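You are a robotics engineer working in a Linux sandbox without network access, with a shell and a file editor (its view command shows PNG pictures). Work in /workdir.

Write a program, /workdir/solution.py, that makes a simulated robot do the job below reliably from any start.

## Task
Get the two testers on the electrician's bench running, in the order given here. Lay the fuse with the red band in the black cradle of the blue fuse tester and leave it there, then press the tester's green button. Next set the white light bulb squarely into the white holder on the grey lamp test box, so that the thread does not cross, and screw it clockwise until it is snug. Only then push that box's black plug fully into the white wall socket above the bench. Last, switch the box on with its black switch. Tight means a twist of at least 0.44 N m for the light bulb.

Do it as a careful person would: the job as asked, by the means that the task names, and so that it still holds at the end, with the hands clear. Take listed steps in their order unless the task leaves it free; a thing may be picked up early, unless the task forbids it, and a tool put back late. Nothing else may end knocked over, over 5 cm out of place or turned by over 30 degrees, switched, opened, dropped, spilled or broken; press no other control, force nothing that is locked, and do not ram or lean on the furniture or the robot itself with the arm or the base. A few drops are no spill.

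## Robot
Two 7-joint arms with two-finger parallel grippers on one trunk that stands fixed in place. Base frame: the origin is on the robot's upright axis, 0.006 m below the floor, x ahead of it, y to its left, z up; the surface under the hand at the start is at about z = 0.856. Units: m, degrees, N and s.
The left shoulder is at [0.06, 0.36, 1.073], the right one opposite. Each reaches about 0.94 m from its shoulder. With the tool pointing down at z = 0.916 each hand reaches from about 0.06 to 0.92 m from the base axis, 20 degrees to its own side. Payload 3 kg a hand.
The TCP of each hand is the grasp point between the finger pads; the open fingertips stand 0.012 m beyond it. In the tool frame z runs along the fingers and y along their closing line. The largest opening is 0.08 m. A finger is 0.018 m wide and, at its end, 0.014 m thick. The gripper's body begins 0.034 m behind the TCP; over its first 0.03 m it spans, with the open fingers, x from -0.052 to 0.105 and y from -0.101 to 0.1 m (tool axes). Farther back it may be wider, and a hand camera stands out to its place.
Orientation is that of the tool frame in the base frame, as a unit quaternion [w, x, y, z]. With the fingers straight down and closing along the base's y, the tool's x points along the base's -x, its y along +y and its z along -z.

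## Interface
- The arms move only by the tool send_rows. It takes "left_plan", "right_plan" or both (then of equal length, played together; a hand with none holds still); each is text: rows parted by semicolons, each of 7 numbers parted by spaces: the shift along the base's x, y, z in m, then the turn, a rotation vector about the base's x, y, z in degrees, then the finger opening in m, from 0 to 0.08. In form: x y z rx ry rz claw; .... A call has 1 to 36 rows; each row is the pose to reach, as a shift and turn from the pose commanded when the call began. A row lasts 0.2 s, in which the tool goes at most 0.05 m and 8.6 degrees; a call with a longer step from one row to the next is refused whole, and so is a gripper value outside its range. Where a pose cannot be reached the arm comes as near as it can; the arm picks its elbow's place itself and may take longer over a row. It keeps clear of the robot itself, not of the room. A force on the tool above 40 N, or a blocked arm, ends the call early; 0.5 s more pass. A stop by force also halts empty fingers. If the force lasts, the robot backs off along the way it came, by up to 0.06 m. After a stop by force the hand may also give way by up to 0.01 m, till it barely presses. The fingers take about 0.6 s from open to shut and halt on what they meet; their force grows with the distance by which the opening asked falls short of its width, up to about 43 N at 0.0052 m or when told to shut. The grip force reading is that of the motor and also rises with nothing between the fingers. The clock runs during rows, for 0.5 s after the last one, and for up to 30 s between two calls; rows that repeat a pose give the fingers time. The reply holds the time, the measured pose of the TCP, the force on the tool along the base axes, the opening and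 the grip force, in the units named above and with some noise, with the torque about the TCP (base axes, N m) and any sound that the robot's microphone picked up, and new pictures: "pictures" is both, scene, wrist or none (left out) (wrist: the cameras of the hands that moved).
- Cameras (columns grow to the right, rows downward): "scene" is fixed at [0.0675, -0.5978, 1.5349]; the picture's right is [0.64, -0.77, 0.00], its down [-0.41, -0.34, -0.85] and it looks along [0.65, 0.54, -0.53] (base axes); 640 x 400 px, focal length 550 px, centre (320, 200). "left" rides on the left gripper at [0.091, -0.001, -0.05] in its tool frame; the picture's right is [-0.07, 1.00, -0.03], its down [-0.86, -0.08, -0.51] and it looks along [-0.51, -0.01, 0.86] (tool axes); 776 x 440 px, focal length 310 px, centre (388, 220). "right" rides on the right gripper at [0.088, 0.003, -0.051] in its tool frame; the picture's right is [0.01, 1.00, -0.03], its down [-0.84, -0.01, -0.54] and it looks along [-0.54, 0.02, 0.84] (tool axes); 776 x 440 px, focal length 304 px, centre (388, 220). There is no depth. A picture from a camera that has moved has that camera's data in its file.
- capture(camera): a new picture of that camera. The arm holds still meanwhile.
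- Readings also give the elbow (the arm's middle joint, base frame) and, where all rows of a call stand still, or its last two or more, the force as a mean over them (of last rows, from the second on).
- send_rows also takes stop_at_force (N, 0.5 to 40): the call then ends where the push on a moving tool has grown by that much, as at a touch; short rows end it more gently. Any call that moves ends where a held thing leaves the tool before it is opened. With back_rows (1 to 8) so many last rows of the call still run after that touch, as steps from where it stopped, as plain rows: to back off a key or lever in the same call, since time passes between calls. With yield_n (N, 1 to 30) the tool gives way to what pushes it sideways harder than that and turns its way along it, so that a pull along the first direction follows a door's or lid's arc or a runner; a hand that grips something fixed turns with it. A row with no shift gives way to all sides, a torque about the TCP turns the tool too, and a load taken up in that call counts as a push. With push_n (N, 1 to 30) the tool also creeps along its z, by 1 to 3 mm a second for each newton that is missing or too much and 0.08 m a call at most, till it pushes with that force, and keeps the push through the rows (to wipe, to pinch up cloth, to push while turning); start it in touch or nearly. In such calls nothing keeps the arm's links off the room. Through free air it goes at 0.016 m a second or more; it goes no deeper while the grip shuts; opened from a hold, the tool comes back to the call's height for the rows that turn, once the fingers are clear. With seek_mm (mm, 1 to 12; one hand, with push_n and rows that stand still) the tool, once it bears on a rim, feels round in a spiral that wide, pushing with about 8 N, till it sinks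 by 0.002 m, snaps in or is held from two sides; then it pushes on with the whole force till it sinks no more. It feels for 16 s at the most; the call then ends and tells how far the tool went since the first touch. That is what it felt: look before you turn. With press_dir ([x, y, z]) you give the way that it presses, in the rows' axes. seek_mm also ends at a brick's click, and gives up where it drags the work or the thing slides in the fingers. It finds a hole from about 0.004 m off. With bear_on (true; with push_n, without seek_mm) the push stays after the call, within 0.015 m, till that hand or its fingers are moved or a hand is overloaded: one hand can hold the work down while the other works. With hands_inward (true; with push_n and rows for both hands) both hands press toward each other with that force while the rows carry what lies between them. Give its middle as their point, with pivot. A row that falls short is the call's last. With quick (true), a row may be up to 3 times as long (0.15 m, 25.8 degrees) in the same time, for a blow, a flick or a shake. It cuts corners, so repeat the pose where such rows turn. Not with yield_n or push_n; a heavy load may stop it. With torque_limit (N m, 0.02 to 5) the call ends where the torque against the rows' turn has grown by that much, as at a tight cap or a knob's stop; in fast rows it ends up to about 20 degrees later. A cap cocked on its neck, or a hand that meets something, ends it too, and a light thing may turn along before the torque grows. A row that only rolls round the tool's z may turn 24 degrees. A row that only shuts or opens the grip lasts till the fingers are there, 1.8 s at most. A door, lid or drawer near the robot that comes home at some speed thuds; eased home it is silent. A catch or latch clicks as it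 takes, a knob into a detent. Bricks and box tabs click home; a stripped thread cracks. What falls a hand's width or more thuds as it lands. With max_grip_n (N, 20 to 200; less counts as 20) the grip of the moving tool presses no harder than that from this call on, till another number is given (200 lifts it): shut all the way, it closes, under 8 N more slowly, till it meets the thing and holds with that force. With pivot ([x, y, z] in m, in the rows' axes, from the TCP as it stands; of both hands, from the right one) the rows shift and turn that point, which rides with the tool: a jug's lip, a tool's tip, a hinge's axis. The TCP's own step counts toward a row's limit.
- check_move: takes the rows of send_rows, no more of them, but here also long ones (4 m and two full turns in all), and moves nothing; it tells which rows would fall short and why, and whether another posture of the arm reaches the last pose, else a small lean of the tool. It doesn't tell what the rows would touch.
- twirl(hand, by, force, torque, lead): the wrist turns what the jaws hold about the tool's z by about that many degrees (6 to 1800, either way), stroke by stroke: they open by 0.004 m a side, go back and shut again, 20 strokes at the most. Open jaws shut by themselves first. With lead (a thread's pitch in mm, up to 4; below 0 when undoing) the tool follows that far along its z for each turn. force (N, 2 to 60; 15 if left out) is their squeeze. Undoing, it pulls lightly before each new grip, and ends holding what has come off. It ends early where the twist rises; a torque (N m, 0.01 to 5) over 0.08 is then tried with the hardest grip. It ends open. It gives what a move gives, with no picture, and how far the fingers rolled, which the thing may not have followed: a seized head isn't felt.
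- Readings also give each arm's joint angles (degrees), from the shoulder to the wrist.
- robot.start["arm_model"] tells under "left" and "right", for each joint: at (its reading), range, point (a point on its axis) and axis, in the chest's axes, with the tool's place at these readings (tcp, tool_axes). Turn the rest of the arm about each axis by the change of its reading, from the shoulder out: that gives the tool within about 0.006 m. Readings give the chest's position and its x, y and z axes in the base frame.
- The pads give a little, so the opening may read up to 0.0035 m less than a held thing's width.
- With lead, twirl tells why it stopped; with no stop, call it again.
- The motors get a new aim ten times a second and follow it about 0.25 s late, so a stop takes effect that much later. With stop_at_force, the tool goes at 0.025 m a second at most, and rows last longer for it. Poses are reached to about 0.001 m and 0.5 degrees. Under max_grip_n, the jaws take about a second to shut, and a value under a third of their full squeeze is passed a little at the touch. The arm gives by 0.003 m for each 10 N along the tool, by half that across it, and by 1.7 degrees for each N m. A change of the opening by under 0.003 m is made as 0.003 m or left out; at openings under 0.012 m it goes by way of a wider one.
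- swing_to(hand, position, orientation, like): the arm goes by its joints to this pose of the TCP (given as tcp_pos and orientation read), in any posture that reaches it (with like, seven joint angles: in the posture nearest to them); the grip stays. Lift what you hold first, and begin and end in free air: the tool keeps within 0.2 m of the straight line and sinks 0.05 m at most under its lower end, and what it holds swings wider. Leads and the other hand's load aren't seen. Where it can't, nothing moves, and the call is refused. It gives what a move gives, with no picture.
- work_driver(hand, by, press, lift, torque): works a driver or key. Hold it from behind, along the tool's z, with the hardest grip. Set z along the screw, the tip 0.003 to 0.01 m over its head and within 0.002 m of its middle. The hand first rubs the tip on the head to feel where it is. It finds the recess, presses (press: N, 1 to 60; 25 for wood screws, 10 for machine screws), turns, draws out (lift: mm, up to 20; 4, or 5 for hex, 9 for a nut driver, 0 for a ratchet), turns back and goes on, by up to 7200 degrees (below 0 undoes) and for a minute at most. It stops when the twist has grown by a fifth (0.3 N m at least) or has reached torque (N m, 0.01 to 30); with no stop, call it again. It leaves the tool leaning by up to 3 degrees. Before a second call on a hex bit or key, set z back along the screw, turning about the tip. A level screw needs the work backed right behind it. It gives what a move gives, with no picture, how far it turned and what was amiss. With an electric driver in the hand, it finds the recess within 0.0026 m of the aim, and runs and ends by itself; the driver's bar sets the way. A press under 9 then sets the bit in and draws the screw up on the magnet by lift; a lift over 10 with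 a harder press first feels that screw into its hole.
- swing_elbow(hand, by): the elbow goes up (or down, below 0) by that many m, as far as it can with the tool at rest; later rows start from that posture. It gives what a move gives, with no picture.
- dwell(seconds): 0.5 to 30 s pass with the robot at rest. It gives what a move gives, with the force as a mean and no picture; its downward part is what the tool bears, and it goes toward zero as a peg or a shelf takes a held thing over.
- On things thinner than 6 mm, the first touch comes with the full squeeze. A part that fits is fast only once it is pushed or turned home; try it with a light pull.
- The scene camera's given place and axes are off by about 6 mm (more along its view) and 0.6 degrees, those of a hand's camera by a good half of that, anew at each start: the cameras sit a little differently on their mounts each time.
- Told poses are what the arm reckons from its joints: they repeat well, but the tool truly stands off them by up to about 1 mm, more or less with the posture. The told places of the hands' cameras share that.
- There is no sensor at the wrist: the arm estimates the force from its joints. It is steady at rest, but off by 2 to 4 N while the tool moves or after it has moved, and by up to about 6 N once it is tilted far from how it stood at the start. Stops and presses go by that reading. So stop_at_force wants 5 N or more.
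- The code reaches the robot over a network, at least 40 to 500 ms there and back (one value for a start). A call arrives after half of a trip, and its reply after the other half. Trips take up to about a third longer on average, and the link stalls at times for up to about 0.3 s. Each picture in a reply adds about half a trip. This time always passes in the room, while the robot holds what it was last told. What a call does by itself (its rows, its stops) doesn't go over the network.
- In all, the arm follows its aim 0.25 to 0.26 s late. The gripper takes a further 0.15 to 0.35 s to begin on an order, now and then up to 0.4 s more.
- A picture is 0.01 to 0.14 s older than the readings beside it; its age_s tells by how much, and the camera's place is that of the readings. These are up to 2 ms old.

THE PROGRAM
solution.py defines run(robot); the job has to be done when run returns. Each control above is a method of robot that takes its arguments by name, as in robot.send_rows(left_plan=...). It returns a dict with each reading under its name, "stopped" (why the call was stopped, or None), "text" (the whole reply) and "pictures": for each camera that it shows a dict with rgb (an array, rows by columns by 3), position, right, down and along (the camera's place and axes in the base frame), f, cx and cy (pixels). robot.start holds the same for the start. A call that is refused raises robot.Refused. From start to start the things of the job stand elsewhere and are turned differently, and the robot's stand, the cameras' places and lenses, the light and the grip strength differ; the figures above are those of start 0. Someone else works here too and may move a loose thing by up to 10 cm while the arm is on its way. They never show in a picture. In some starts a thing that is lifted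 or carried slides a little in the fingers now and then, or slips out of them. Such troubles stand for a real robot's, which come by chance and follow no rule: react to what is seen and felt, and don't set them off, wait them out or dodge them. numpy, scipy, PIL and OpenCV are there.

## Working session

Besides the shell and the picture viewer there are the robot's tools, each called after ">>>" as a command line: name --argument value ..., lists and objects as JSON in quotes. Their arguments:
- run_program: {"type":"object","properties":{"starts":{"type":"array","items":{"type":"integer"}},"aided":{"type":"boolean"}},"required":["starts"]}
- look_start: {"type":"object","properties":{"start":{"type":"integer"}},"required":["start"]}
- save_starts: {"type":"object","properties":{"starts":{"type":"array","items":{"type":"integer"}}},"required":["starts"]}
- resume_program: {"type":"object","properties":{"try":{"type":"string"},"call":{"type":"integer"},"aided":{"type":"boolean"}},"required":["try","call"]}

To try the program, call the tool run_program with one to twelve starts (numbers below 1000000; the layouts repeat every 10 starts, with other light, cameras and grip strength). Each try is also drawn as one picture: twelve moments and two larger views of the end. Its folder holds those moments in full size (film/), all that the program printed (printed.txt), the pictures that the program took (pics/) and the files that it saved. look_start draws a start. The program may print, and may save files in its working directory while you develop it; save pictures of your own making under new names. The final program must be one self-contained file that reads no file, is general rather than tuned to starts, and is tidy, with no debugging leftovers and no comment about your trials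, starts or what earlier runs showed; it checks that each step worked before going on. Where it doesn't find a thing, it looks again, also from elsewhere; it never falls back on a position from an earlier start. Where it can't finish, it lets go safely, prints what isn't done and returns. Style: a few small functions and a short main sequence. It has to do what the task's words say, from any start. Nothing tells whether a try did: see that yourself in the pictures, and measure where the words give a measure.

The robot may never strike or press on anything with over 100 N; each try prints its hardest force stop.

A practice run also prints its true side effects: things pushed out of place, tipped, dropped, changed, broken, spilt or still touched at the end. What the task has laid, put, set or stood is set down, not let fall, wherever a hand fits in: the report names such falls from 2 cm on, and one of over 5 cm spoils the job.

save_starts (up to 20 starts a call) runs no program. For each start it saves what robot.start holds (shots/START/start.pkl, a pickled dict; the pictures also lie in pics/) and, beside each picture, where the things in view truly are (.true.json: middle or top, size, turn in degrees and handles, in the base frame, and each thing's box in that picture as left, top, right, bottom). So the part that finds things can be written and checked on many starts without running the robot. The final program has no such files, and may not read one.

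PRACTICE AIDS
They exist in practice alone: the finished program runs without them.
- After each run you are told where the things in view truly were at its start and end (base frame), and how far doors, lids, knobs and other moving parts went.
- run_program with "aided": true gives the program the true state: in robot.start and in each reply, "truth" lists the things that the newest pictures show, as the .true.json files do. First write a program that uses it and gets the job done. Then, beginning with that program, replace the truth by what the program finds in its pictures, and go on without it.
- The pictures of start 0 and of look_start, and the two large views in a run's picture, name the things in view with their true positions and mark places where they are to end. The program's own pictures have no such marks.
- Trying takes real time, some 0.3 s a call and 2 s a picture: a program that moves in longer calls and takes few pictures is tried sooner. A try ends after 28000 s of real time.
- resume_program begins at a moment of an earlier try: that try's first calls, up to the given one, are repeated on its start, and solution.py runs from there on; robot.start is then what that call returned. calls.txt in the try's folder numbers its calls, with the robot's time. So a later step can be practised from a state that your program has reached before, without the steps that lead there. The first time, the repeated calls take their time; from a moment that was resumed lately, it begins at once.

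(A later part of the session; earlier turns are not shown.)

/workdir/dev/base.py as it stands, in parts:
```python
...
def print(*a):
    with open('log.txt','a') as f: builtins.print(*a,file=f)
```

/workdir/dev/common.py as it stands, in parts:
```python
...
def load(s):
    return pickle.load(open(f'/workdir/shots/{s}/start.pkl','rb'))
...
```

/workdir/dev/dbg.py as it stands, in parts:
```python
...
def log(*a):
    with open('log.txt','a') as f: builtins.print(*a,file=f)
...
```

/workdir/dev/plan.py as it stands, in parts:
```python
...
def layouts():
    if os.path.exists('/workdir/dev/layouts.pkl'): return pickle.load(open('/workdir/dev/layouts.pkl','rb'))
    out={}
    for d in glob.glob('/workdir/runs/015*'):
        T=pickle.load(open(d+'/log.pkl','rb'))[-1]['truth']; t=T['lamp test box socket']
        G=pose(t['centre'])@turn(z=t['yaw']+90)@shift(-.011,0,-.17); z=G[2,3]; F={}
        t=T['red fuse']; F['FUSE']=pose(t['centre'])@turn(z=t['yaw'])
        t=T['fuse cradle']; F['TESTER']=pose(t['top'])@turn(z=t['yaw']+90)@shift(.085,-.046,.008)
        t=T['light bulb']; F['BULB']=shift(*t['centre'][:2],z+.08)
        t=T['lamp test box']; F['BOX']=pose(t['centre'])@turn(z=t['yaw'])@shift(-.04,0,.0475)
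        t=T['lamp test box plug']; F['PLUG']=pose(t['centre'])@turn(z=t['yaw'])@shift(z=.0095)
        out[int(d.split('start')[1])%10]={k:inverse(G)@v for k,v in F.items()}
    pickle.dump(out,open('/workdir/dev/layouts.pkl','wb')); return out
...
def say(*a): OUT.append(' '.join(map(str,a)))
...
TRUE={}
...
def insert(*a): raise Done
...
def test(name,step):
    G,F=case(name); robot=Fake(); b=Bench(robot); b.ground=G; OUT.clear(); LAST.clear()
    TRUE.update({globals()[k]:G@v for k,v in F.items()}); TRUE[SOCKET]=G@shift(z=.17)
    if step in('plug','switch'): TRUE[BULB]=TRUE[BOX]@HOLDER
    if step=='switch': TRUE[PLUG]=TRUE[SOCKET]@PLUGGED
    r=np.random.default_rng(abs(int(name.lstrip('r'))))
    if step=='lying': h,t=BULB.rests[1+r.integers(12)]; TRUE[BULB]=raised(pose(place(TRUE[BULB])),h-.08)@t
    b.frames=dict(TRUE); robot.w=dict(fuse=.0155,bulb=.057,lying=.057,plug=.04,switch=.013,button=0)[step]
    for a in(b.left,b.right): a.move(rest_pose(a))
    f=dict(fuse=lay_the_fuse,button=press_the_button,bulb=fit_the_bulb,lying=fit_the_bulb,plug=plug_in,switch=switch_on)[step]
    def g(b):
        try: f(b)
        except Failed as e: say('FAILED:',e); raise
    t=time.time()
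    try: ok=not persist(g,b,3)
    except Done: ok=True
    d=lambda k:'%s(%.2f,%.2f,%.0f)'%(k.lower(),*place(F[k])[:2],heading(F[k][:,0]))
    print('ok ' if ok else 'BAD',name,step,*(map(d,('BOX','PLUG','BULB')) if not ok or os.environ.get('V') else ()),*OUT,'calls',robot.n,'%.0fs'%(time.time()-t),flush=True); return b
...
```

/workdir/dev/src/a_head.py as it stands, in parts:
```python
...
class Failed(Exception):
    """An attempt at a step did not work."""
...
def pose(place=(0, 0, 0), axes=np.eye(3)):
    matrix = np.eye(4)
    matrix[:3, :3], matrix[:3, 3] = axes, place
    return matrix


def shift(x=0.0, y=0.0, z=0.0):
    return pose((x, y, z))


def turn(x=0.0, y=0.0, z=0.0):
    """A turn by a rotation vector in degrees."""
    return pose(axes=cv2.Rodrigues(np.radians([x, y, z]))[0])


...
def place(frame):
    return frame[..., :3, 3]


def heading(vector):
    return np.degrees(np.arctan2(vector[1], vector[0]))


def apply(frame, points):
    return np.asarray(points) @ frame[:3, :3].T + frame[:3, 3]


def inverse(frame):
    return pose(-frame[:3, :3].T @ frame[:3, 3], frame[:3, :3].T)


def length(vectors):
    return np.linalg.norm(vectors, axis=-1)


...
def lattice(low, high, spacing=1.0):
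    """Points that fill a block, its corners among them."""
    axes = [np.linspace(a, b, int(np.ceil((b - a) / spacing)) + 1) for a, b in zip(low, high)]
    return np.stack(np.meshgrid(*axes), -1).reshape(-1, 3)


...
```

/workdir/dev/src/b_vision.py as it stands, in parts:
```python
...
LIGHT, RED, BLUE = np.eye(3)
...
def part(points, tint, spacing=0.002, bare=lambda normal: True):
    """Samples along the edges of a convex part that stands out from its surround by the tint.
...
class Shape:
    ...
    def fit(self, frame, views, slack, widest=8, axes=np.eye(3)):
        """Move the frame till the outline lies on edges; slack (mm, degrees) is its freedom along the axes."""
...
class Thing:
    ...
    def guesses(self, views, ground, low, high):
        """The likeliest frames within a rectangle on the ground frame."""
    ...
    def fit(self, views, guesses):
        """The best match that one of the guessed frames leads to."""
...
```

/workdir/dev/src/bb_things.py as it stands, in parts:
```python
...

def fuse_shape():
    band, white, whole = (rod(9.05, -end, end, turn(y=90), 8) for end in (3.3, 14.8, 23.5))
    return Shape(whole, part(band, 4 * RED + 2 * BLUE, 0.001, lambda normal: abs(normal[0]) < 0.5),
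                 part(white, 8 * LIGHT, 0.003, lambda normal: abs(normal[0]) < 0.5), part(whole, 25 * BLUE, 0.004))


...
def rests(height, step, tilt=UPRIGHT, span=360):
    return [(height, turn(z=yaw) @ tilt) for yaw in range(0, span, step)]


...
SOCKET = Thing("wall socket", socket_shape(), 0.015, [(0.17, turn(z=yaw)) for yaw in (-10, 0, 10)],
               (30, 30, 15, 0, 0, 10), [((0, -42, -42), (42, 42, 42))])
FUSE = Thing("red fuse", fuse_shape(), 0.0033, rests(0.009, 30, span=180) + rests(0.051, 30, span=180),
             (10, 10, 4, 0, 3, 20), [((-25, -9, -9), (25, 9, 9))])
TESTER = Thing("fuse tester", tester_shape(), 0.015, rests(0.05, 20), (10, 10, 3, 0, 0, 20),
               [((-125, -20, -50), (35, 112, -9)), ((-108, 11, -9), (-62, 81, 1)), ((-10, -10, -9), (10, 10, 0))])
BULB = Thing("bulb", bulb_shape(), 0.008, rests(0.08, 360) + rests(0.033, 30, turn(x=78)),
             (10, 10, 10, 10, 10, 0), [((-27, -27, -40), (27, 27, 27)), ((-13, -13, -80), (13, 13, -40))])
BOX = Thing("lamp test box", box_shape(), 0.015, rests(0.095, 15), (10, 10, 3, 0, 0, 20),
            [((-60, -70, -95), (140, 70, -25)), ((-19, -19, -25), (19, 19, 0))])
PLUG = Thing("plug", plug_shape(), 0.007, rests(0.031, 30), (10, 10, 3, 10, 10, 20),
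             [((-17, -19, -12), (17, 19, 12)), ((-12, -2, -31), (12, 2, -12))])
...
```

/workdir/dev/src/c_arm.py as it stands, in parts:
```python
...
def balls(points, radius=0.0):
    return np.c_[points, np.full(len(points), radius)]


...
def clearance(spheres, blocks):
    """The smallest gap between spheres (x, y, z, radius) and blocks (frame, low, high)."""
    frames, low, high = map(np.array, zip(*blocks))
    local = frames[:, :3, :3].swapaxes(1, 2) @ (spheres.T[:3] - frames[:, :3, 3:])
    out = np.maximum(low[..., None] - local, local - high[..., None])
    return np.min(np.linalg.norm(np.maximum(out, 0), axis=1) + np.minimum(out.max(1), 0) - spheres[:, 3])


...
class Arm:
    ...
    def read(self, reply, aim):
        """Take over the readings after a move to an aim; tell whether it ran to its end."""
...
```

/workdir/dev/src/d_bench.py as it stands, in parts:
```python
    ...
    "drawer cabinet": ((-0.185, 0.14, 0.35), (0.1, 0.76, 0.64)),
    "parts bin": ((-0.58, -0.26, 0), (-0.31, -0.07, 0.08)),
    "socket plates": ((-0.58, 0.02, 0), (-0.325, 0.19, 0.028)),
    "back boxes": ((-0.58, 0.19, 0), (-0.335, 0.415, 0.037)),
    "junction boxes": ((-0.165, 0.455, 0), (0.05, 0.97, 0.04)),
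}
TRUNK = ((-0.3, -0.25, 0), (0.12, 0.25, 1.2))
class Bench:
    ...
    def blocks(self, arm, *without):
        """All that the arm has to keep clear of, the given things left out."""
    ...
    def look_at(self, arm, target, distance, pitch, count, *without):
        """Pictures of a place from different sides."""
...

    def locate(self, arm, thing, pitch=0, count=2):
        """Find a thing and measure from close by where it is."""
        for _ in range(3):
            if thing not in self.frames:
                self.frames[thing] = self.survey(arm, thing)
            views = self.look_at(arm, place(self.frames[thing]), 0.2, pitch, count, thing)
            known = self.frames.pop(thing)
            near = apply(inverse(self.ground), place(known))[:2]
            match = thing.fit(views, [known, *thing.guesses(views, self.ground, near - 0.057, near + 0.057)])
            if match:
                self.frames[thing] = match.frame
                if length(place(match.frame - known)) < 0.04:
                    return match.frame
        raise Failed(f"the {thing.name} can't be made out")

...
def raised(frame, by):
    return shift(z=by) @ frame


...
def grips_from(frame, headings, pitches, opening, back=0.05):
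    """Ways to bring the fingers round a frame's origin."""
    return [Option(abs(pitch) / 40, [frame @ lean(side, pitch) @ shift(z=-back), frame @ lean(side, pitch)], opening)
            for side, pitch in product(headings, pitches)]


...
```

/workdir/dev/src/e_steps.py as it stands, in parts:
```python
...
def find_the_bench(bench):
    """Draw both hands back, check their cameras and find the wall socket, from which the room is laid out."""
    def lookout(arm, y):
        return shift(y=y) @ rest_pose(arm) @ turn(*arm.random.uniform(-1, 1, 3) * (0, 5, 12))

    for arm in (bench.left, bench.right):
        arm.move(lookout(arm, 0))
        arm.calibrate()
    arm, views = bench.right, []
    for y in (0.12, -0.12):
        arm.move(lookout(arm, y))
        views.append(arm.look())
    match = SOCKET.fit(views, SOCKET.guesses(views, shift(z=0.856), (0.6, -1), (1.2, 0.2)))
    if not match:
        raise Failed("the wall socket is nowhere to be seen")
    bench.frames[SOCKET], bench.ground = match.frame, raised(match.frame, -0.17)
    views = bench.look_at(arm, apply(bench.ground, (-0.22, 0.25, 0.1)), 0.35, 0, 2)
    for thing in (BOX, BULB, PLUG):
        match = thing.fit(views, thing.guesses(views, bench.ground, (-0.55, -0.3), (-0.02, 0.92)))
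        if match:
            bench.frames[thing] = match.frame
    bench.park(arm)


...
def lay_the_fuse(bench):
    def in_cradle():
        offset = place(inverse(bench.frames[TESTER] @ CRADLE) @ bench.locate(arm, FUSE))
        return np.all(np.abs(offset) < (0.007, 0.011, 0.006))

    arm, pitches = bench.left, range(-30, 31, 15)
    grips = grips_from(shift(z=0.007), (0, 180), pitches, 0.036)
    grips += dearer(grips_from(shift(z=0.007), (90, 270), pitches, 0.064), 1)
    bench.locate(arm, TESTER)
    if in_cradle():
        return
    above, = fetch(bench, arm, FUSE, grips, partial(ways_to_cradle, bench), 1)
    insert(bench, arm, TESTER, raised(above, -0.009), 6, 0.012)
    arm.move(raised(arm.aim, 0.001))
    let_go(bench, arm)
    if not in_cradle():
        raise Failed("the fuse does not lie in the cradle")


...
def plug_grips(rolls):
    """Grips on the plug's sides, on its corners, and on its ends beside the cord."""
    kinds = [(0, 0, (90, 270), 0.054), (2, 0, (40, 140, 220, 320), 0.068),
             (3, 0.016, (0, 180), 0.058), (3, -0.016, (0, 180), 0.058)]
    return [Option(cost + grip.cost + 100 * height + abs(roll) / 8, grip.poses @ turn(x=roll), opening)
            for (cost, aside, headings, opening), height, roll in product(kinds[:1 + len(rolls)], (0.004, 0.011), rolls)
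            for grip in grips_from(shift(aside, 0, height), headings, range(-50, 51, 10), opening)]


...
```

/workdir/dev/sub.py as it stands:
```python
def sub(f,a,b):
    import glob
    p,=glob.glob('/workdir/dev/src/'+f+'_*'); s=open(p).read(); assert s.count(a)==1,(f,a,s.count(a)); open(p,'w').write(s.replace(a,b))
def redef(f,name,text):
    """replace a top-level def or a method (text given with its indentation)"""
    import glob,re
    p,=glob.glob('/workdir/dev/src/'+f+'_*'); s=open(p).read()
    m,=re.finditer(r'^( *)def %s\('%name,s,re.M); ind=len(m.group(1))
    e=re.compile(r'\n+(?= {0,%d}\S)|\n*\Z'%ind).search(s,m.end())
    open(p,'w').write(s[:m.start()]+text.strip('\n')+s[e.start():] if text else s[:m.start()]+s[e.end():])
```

View /tmp/m.png

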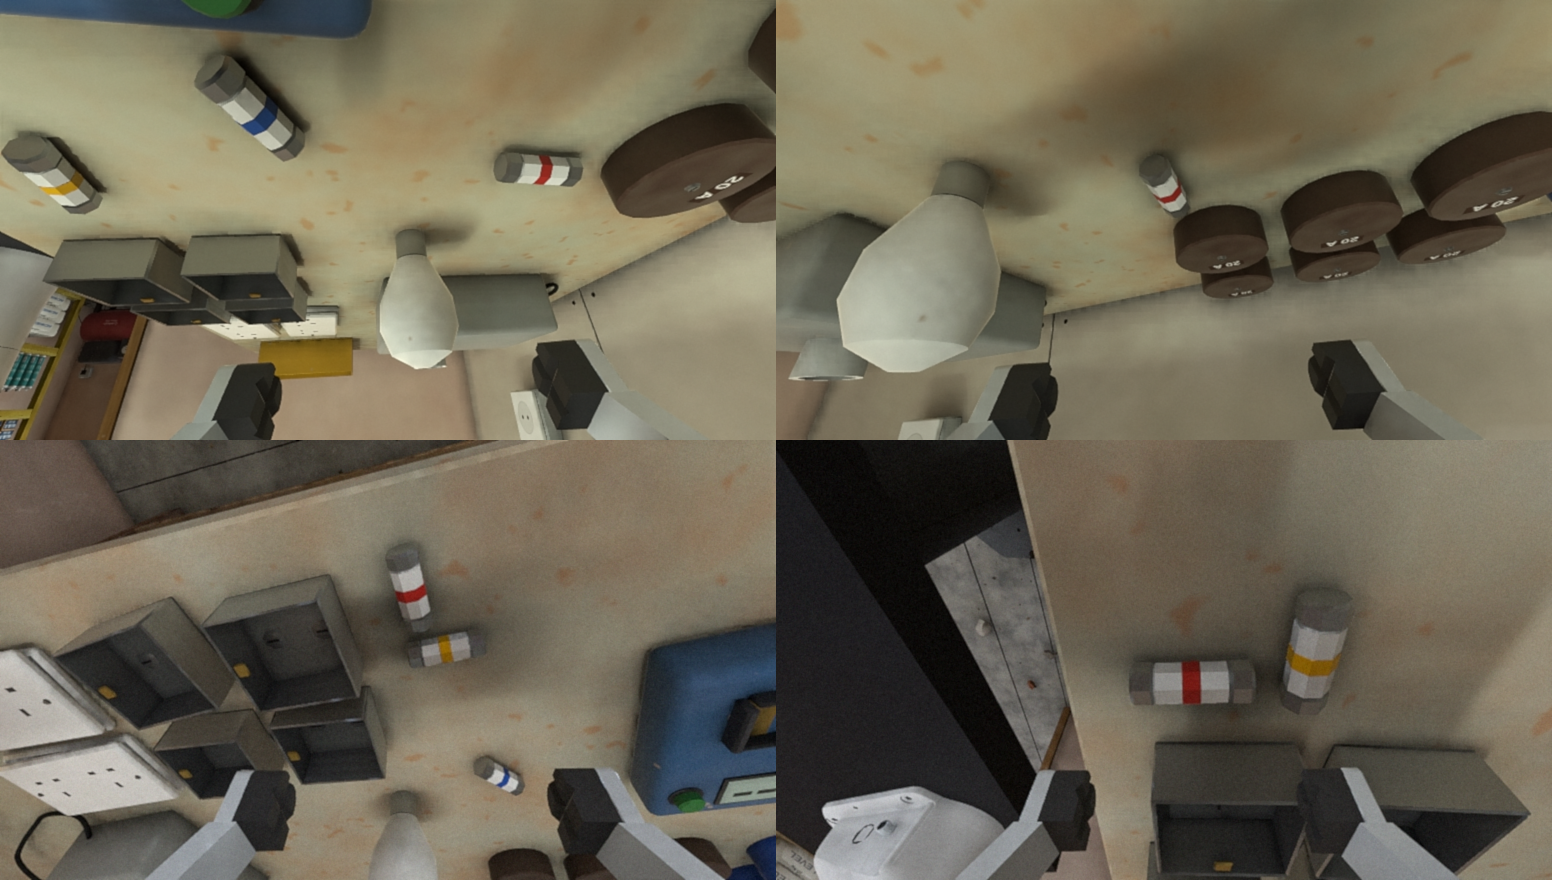

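```bash
cd /workdir && cat dev/common.py | head -30; cat > /tmp/f.py <<'EOF'
import sys; sys.path.insert(0,'/workdir/dev')
from plan import *
from collections import defaultdict
R=defaultdict(list); seen=set()
for d in sorted(glob.glob('/workdir/runs/0[12]*')):
    try: L=pickle.load(open(d+'/log.pkl','rb'))
    except Exception: continue
S=[]
for d in glob.glob('/workdir/shots/*'):
    n=int(os.path.basename(d)); items=[]
    for f in glob.glob(d+'/pics/*.true.json'):
        j=json.load(open(f)); items+=j if isinstance(j,list) else j.get('things',j)
    t=[i for i in items if i['name']=='lamp test box socket']
    if not t: continue
    t=t[0]; G=pose(t['centre'])@turn(z=t['yaw']+90)@shift(-.011,0,-.17)
    for i in items:
        if 'centre' in i and 'size' in i and 'drawer' not in i['name'] and 'packet' not in i['name']:
            R[i['name']].append((n,apply(inverse(G),i['centre']),i['size'],(i.get('yaw') or 0)-t['yaw']-90))
for k,v in R.items():
    P=np.array([e[1] for e in v]); print(k,len(v),P.min(0).round(3),P.max(0).round(3),v[0][2],'yaw',min(e[3] for e in v),max(e[3] for e in v))
for k in ('single back box','junction box'):
    for n in (0,10,1,11,2,3,13,5,9): print(k,n,sorted({tuple(e[1][:2].round(3).tolist()) for e in R[k] if e[0]==n}))
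for k in ('red fuse','light bulb','fuse tester'): print(k,sorted({(e[0]%10,*e[1][:2].round(2).tolist()) for e in R[k] if e[0]<10}))
EOF
python3 /tmp/f.py
```

```text
import pickle, json, numpy as np, cv2, glob, os
def load(s):
    return pickle.load(open(f'/workdir/shots/{s}/start.pkl','rb'))
def truth(s):
    T={}
    for c in ('scene','left','right'):
        for t in json.load(open(f'/workdir/shots/{s}/pics/000_{c}.true.json'))['things']:
            T[t['name']]=t
    return T
def save(name,rgb):
    cv2.imwrite(name,cv2.cvtColor(rgb,cv2.COLOR_RGB2BGR))
def ray(p,u,v):
    d=np.array(p['along'])+np.array(p['right'])*(u-p['cx'])/p['f']+np.array(p['down'])*(v-p['cy'])/p['f']
    return d/np.linalg.norm(d)
def onz(p,u,v,z):
    d=ray(p,u,v); o=np.array(p['position']); return o+d*(z-o[2])/d[2]
def proj(p,X):
    d=np.asarray(X)-p['position']; z=d@np.array(p['along'])
    return np.stack([p['cx']+p['f']*(d@np.array(p['right']))/z,p['cy']+p['f']*(d@np.array(p['down']))/z],-1)
def tri(obs):
    A=np.zeros((3,3));b=np.zeros(3)
    for p,u,v in obs:
        d=ray(p,u,v);M=np.eye(3)-np.outer(d,d);A+=M;b+=M@p['position']
    return np.linalg.solve(A,b)
def Rz(a):
    a=np.radians(a);c,s=np.cos(a),np.sin(a);return np.array([[c,-s,0],[s,c,0],[0,0,1]])
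np.set_printoptions(precision=4,suppress=True,linewidth=200)
red fuse 120 [-0.55   0.444  0.008] [-0.247  0.673  0.009] [0.05, 0.018, 0.018] yaw -161.0 157.0
lamp test box 120 [-0.198  0.049  0.047] [-0.088  0.305  0.048] [0.2, 0.14, 0.095] yaw -172.0 10.0
lamp test box plug 120 [-0.218 -0.185  0.02 ] [-0.025  0.185  0.023] [0.036, 0.04, 0.043] yaw -135.0 155.0
lamp test box socket 120 [ 0.011 -0.     0.17 ] [0.011 0.    0.17 ] [0.084, 0.084, 0.022] yaw -90.0 -90.0
cable connector 12 [-0.129  0.577  0.513] [-0.099  0.58   0.513] [0.03, 0.02, 0.012] yaw -107.0 -106.0
double socket plate 9 [-0.484  0.099  0.005] [-0.381  0.104  0.014] [0.146, 0.086, 0.009] yaw -92.0 -85.0
pipe clip 12 [-0.131  0.2    0.586] [-0.095  0.22   0.586] [0.028, 0.016, 0.028] yaw -130.0 95.0
single back box 0 []
single back box 10 []
single back box 1 []
single back box 11 []
single back box 2 []
single back box 3 []
single back box 13 []
single back box 5 []
single back box 9 []
junction box 0 []
junction box 10 []
junction box 1 []
junction box 11 []
junction box 2 []
junction box 3 []
junction box 13 []
junction box 5 []
junction box 9 []
red fuse [(0, -0.28, 0.48), (1, -0.27, 0.49), (2, -0.55, 0.5), (3, -0.25, 0.55), (4, -0.51, 0.45), (5, -0.51, 0.67), (6, -0.28, 0.48), (7, -0.5, 0.64), (8, -0.54, 0.55), (9, -0.3, 0.45)]
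light bulb []
fuse tester []
```

```bash
cd /workdir && cat > /tmp/f.py <<'EOF'
import sys; sys.path.insert(0,'/workdir/dev')
from plan import *
from collections import defaultdict
R=defaultdict(set)
for d in sorted(glob.glob('/workdir/runs/015*')+glob.glob('/workdir/runs/020*')):
    L=pickle.load(open(d+'/log.pkl','rb')); n=int(d.split('start')[1])
    t=L[-1]['truth']['lamp test box socket']; G=pose(t['centre'])@turn(z=t['yaw']+90)@shift(-.011,0,-.17)
    for e in L:
        for i in e['truth'].values():
            if 'centre' in i and 'size' in i and 'drawer' not in i['name'] and 'packet' not in i['name']:
                R[i['name']].add((n,tuple(apply(inverse(G),i['centre']).round(3).tolist()),tuple(i['size']),(i.get('yaw') or 0)-t['yaw']-90))
for k,v in R.items():
    v=sorted(v); P=np.array([e[1] for e in v]); print(k,len(v),P.min(0).round(3),P.max(0).round(3),v[0][2],'yaw',min(e[3] for e in v),max(e[3] for e in v))
for k in ('blue fuse','yellow fuse','light bulb','fuse tester'): print(k,sorted({(e[0]%10,round(e[1][0],2),round(e[1][1],2)) for e in R[k]}))
print(sorted(R['single back box'])[:12])
EOF
python3 /tmp/f.py; ls runs/020_start2/pics | head
```

```text
red fuse 18 [-0.55   0.443  0.008] [-0.195  0.673  0.077] (0.05, 0.018, 0.018) yaw -161.0 183.0
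lamp test box 15 [-0.198  0.049  0.047] [-0.088  0.305  0.048] (0.2, 0.14, 0.095) yaw -174.0 10.0
lamp test box plug 15 [-0.218 -0.185  0.02 ] [-0.002  0.184  0.171] (0.036, 0.04, 0.043) yaw -135.0 155.0
lamp test box socket 10 [ 0.011 -0.     0.17 ] [ 0.011 -0.     0.17 ] (0.084, 0.084, 0.022) yaw -90.0 -90.0
fuse tester 12 [-0.39   0.637  0.026] [-0.36   0.662  0.026] (0.13, 0.16, 0.052) yaw -93.0 -84.0
voltage pen 10 [-0.41   0.866  0.009] [-0.398  0.872  0.009] (0.02, 0.145, 0.018) yaw -80.0 -80.0
double socket plate 35 [-0.491  0.091  0.004] [-0.372  0.106  0.014] (0.146, 0.086, 0.009) yaw -97.0 -85.0
cable connector 26 [-0.485 -0.233  0.01 ] [-0.341 -0.133  0.01 ] (0.03, 0.02, 0.012) yaw -175.0 185.0
connectors bin 11 [-0.416 -0.185  0.035] [-0.41  -0.177  0.035] (0.15, 0.2, 0.07) yaw -90.0 -89.0
blue fuse 10 [-0.382  0.442  0.008] [-0.299  0.537  0.009] (0.05, 0.018, 0.018) yaw -140.0 -50.0
yellow fuse 13 [-0.471  0.452  0.008] [-0.39   0.523  0.009] (0.05, 0.018, 0.018) yaw -136.0 -41.0
light bulb 26 [-0.291  0.026  0.028] [-0.123  0.398  0.168] (0.058, 0.058, 0.107) yaw -4.0 112.0
single back box 40 [-0.503  0.26   0.017] [-0.394  0.37   0.018] (0.072, 0.072, 0.035) yaw -97.0 -80.0
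junction box 38 [-0.125  0.499  0.014] [-0.012  0.696  0.014] (0.075, 0.075, 0.028) yaw -99.0 -82.0
blue tape roll 11 [-0.173  0.778  0.01 ] [-0.112  0.791  0.029] (0.06, 0.06, 0.019) yaw -93.0 -52.0
pipe clip 1 [-0.131  0.2    0.586] [-0.131  0.2    0.586] (0.028, 0.016, 0.028) yaw 95.0 95.0
red tape roll 2 [-0.118  0.883  0.029] [-0.114  0.885  0.029] (0.06, 0.06, 0.019) yaw -93.0 -93.0
blue fuse [(0, -0.35, 0.54), (1, -0.32, 0.53), (2, -0.32, 0.49), (3, -0.35, 0.46), (4, -0.35, 0.44), (5, -0.38, 0.45), (6, -0.34, 0.51), (7, -0.3, 0.48), (8, -0.3, 0.47), (9, -0.34, 0.51)]
yellow fuse [(0, -0.47, 0.49), (1, -0.47, 0.46), (2, -0.47, 0.46), (2, -0.46, 0.46), (2, -0.44, 0.46), (3, -0.4, 0.52), (4, -0.45, 0.5), (5, -0.47, 0.47), (6, -0.42, 0.47), (7, -0.42, 0.52), (8, -0.43, 0.46), (9, -0.39, 0.45)]
light bulb [(0, -0.26, 0.4), (1, -0.28, 0.38), (2, -0.29, 0.39), (2, -0.16, 0.09), (2, -0.15, 0.09), (2, -0.13, 0.1), (3, -0.27, 0.38), (4, -0.27, 0.36), (5, -0.29, 0.38), (6, -0.27, 0.4), (7, -0.26, 0.37), (8, -0.26, 0.4), (9, -0.27, 0.37), (9, -0.21, 0.19), (9, -0.2, 0.19), (9, -0.12, 0.03)]
fuse tester [(0, -0.38, 0.66), (1, -0.37, 0.66), (2, -0.37, 0.66), (3, -0.37, 0.64), (4, -0.38, 0.64), (5, -0.36, 0.65), (6, -0.37, 0.64), (7, -0.36, 0.65), (8, -0.38, 0.65), (9, -0.39, 0.64)]
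[(0, (-0.5, 0.363, 0.018), (0.072, 0.072, 0.035), -88.0), (0, (-0.494, 0.27, 0.018), (0.072, 0.072, 0.035), -91.0), (0, (-0.406, 0.261, 0.018), (0.072, 0.072, 0.035), -86.0), (0, (-0.402, 0.367, 0.018), (0.072, 0.072, 0.035), -88.0), (1, (-0.498, 0.365, 0.017), (0.072, 0.072, 0.035), -88.0), (1, (-0.496, 0.266, 0.017), (0.072, 0.072, 0.035), -90.0), (1, (-0.408, 0.364, 0.017), (0.072, 0.072, 0.035), -94.0), (1, (-0.394, 0.27, 0.017), (0.072, 0.072, 0.035), -80.0), (2, (-0.498, 0.263, 0.018), (0.072, 0.072, 0.035), -83.0), (2, (-0.495, 0.363, 0.018), (0.072, 0.072, 0.035), -88.0), (2, (-0.406, 0.361, 0.018), (0.072, 0.072, 0.035), -92.0), (2, (-0.4, 0.262, 0.018), (0.072, 0.072, 0.035), -92.0)]
000_left.json
000_left.png
000_right.json
000_right.png
000_scene.json
000_scene.png
002_left.json
002_left.png
005_right.json
005_right.png
```

```bash
cd /workdir
cat > /tmp/ed.py <<'EOF'
import sys; sys.path.insert(0,'/workdir/dev')
from sub import *
sub('d','''    "parts bin": ((-0.58, -0.26, 0), (-0.31, -0.07, 0.08)),
    "socket plates": ((-0.58, 0.02, 0), (-0.325, 0.19, 0.028)),
    "back boxes": ((-0.58, 0.19, 0), (-0.335, 0.415, 0.037)),
    "junction boxes": ((-0.165, 0.455, 0), (0.05, 0.97, 0.04)),
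''','''    "parts bin": ((-0.52, -0.265, 0), (-0.31, -0.1, 0.072)),
    "socket plates": ((-0.54, 0.015, 0), (-0.325, 0.185, 0.02)),
    "back boxes": ((-0.54, 0.22, 0), (-0.357, 0.406, 0.035)),
    "junction boxes": ((-0.16, 0.464, 0), (0.05, 0.74, 0.028)),
    "tape rolls": ((-0.205, 0.745, 0), (0.05, 0.97, 0.04)),
''')
sub('bb','def fuse_shape():','def fuse_shape(colour):')
sub('bb','part(band, 4 * RED + 2 * BLUE, 0.001','part(band, colour, 0.001')
sub('bb','''FUSE = Thing("red fuse", fuse_shape(), 0.0033, rests(0.009, 30, span=180) + rests(0.051, 30, span=180),
             (10, 10, 4, 0, 3, 20), [((-25, -9, -9), (25, 9, 9))])
''','''FUSE, BLUE_FUSE, YELLOW_FUSE = (
    Thing(name + " fuse", fuse_shape(colour), 0.0033, rests(0.009, 30, span=180) + rests(0.051, 30, span=180),
          (10, 10, 4, 0, 3, 20), [((-25, -9, -9), (25, 9, 9))])
    for name, colour in (("red", 4 * RED + 2 * BLUE), ("blue", 3 * BLUE), ("yellow", -3 * BLUE - 2 * RED)))
''')
redef('d','survey','''
    def notice(self, things, views, middle, reach):
        """Note where the pictures show these things, within reach of a place."""
        middle = apply(inverse(self.ground), middle)[:2]
        low, high = np.clip([middle - reach, middle + reach], (-0.55, -0.3), (-0.02, 0.92))
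        for thing in things:
            known = [self.frames.pop(thing)] if thing in self.frames else []
            match = thing.fit(views, [*known, *thing.guesses(views, self.ground, low, high)])
            if match:
                self.frames[thing] = match.frame

    def survey(self, arm, *things):
        """Look over the arm's side of the bench till these things are found."""
        places = [(-0.35, 0.57), (-0.25, 0.4), (-0.45, 0.7)] if arm is self.left else [(-0.2, 0.25), (-0.15, 0), (-0.3, 0.35)]
        for x, y in places:
            missing, middle = [thing for thing in things if thing not in self.frames], apply(self.ground, (x, y, 0.1))
            if missing:
                self.notice(missing, self.look_at(arm, middle, 0.33, 0, 2), middle, 0.28)

    def locate(self, arm, thing, pitch=0, count=2, beside=()):
        """Find a thing and measure from close by where it is, and which other things lie beside it."""
        for _ in range(3):
            self.survey(arm, thing)
            if thing in self.frames:
                middle = place(self.frames[thing])
                self.notice([thing, *beside], self.look_at(arm, middle, 0.2, pitch, count, thing), middle, 0.057)
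                if thing in self.frames and length(place(self.frames[thing]) - middle) < 0.04:
                    return self.frames[thing]
        raise Failed(f"the {thing.name} is nowhere to be seen")
'''.replace('def locate','def locate2'))
redef('d','locate','')
sub('d','def locate2','def locate')
sub('e','''    views = bench.look_at(arm, apply(bench.ground, (-0.22, 0.25, 0.1)), 0.35, 0, 2)
    for thing in (BOX, BULB, PLUG):
        match = thing.fit(views, thing.guesses(views, bench.ground, (-0.55, -0.3), (-0.02, 0.92)))
        if match:
            bench.frames[thing] = match.frame
''','''    bench.ground = raised(bench.locate(arm, SOCKET, 35, 3), -0.17)
    bench.survey(arm, BOX, BULB, PLUG)
''')
sub('e','''@ bench.locate(arm, FUSE))''','''@ bench.locate(arm, FUSE, beside=(BLUE_FUSE, YELLOW_FUSE)))''')
sub('e','range(-30, 31, 15)\n    grips = grips_from(shift(z=0.007), (0, 180), pitches, 0.036)','range(-50, 51, 10)\n    grips = grips_from(shift(z=0.007), (0, 180), pitches, 0.028)')
sub('e','(90, 270), pitches, 0.064), 1)','(90, 270), pitches, 0.06), 1)')
EOF
python3 /tmp/ed.py && python3 - <<'EOF'
s=open('/workdir/dev/plan.py').read()
s=s.replace("        t=T['fuse cradle']","        for c in('blue','yellow'): t=T[c+' fuse']; F[c.upper()+'_FUSE']=pose(t['centre'])@turn(z=t['yaw'])\n        t=T['fuse cradle']")
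s=s.replace("    b.frames=dict(TRUE); robot.w=dict(fuse=.0155,","""    if step.startswith('moved'):
        r=np.random.default_rng([int(name.lstrip('r')),int(step[5:])]); step='fuse'; b.frames=dict(TRUE); bl=b.blocks(b.left,FUSE,'bench')
        while True:
            M=pose(apply(turn(z=r.uniform(0,360)),(r.uniform(.04,.1),0,0)))@TRUE[FUSE]@turn(z=r.uniform(-40,40))
            if clearance(balls(apply(M,lattice((-.025,-.009,0),(.025,.009,0),.01))),bl)>.008 and (inverse(G)@M)[0,3]>-.56: break
        TRUE[FUSE]=M; M=inverse(G)@M; say('fuse',place(M)[:2].round(3),'%.0f'%heading(M[:,0]))
    b.frames=dict(TRUE); robot.w=dict(fuse=.0155,""")
open('/workdir/dev/plan.py','w').write(s)
EOF
rm dev/layouts.pkl; python3 dev/plan.py fuse 0; (timeout 550 python3 dev/plan.py moved1,moved2,moved3,moved4,moved5 0 1 2 3 4 5 6 7 8 9 > /tmp/a.txt & timeout 550 python3 dev/plan.py moved6,moved7,moved8,moved9,moved10 10 11 12 13 14 15 16 17 18 19 > /tmp/b.txt; wait); cat /tmp/a.txt /tmp/b.txt | wc -l; grep -h BAD /tmp/a.txt /tmp/b.txt | cut -c1-150
```

```text
ok  0 fuse [c1.6 -89/10/-0.2>-174/10/-0.2 gap10 o60 n7 0s] [c0.3 -174/10/-0.2>-174/10/-0.2 gap10 o26 n4 0s] calls 28 0s
100
BAD 9 fuse box(-0.20,0.19,-86) plug(-0.05,-0.12,155) bulb(-0.27,0.37,-6) fuse [-0.277  0.408] -20 FAILED: the left hand finds no clear way FAILED: the
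BAD 6 fuse box(-0.16,0.12,2) plug(-0.08,-0.01,-88) bulb(-0.27,0.40,2) fuse [-0.23   0.482] 49 FAILED: the left hand finds no clear way FAILED: the lef
BAD 9 fuse box(-0.20,0.19,-86) plug(-0.05,-0.12,155) bulb(-0.27,0.37,-6) fuse [-0.322  0.373] -50 FAILED: the left hand finds no clear way FAILED: the
BAD 9 fuse box(-0.20,0.19,-86) plug(-0.05,-0.12,155) bulb(-0.27,0.37,-6) fuse [-0.251  0.404] -1 FAILED: the left hand finds no clear way FAILED: the 
BAD 0 fuse box(-0.21,0.22,-0) plug(-0.17,-0.01,145) bulb(-0.26,0.40,-7) fuse [-0.248  0.441] -13 FAILED: the left hand finds no clear way FAILED: the 
BAD 6 fuse box(-0.16,0.12,2) plug(-0.08,-0.01,-88) bulb(-0.27,0.40,2) fuse [-0.186  0.5  ] 86 FAILED: the left hand finds no clear way FAILED: the lef
BAD 1 fuse box(-0.09,0.33,-105) plug(-0.03,0.07,-59) bulb(-0.28,0.38,2) fuse [-0.348  0.547] 91 FAILED: the left hand finds no clear way FAILED: the l
BAD 6 fuse box(-0.16,0.12,2) plug(-0.08,-0.01,-88) bulb(-0.27,0.40,2) fuse [-0.206  0.454] 81 FAILED: the left hand finds no clear way FAILED: the lef
BAD 9 fuse box(-0.20,0.19,-86) plug(-0.05,-0.12,155) bulb(-0.27,0.37,-6) fuse [-0.313  0.377] -64 FAILED: the left hand finds no clear way FAILED: the
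BAD 16 fuse box(-0.16,0.12,2) plug(-0.08,-0.01,-88) bulb(-0.27,0.40,2) fuse [-0.23   0.484] 50 FAILED: the left hand finds no clear way FAILED: the le
BAD 19 fuse box(-0.20,0.19,-86) plug(-0.05,-0.12,155) bulb(-0.27,0.37,-6) fuse [-0.318  0.394] -48 FAILED: the left hand finds no clear way FAILED: th
BAD 16 fuse box(-0.16,0.12,2) plug(-0.08,-0.01,-88) bulb(-0.27,0.40,2) fuse [-0.236  0.454] 55 FAILED: the left hand finds no clear way FAILED: the le
BAD 16 fuse box(-0.16,0.12,2) plug(-0.08,-0.01,-88) bulb(-0.27,0.40,2) fuse [-0.195  0.496] 51 FAILED: the left hand finds no clear way FAILED: the le
BAD 19 fuse box(-0.20,0.19,-86) plug(-0.05,-0.12,155) bulb(-0.27,0.37,-6) fuse [-0.239  0.398] -66 FAILED: the left hand finds no clear way FAILED: th
BAD 11 fuse box(-0.09,0.33,-105) plug(-0.03,0.07,-59) bulb(-0.28,0.38,2) fuse [-0.315  0.405] 25 FAILED: the left hand finds no clear way FAILED: the 
BAD 16 fuse box(-0.16,0.12,2) plug(-0.08,-0.01,-88) bulb(-0.27,0.40,2) fuse [-0.217  0.422] 55 FAILED: the left hand finds no clear way FAILED: the le
BAD 19 fuse box(-0.20,0.19,-86) plug(-0.05,-0.12,155) bulb(-0.27,0.37,-6) fuse [-0.228  0.405] -8 FAILED: the left hand finds no clear way FAILED: the
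BAD 10 fuse box(-0.21,0.22,-0) plug(-0.17,-0.01,145) bulb(-0.26,0.40,-7) fuse [-0.316  0.42 ] -43 FAILED: the left hand finds no clear way FAILED: the
BAD 16 fuse box(-0.16,0.12,2) plug(-0.08,-0.01,-88) bulb(-0.27,0.40,2) fuse [-0.19   0.487] 91 FAILED: the left hand finds no clear way FAILED: the le
```

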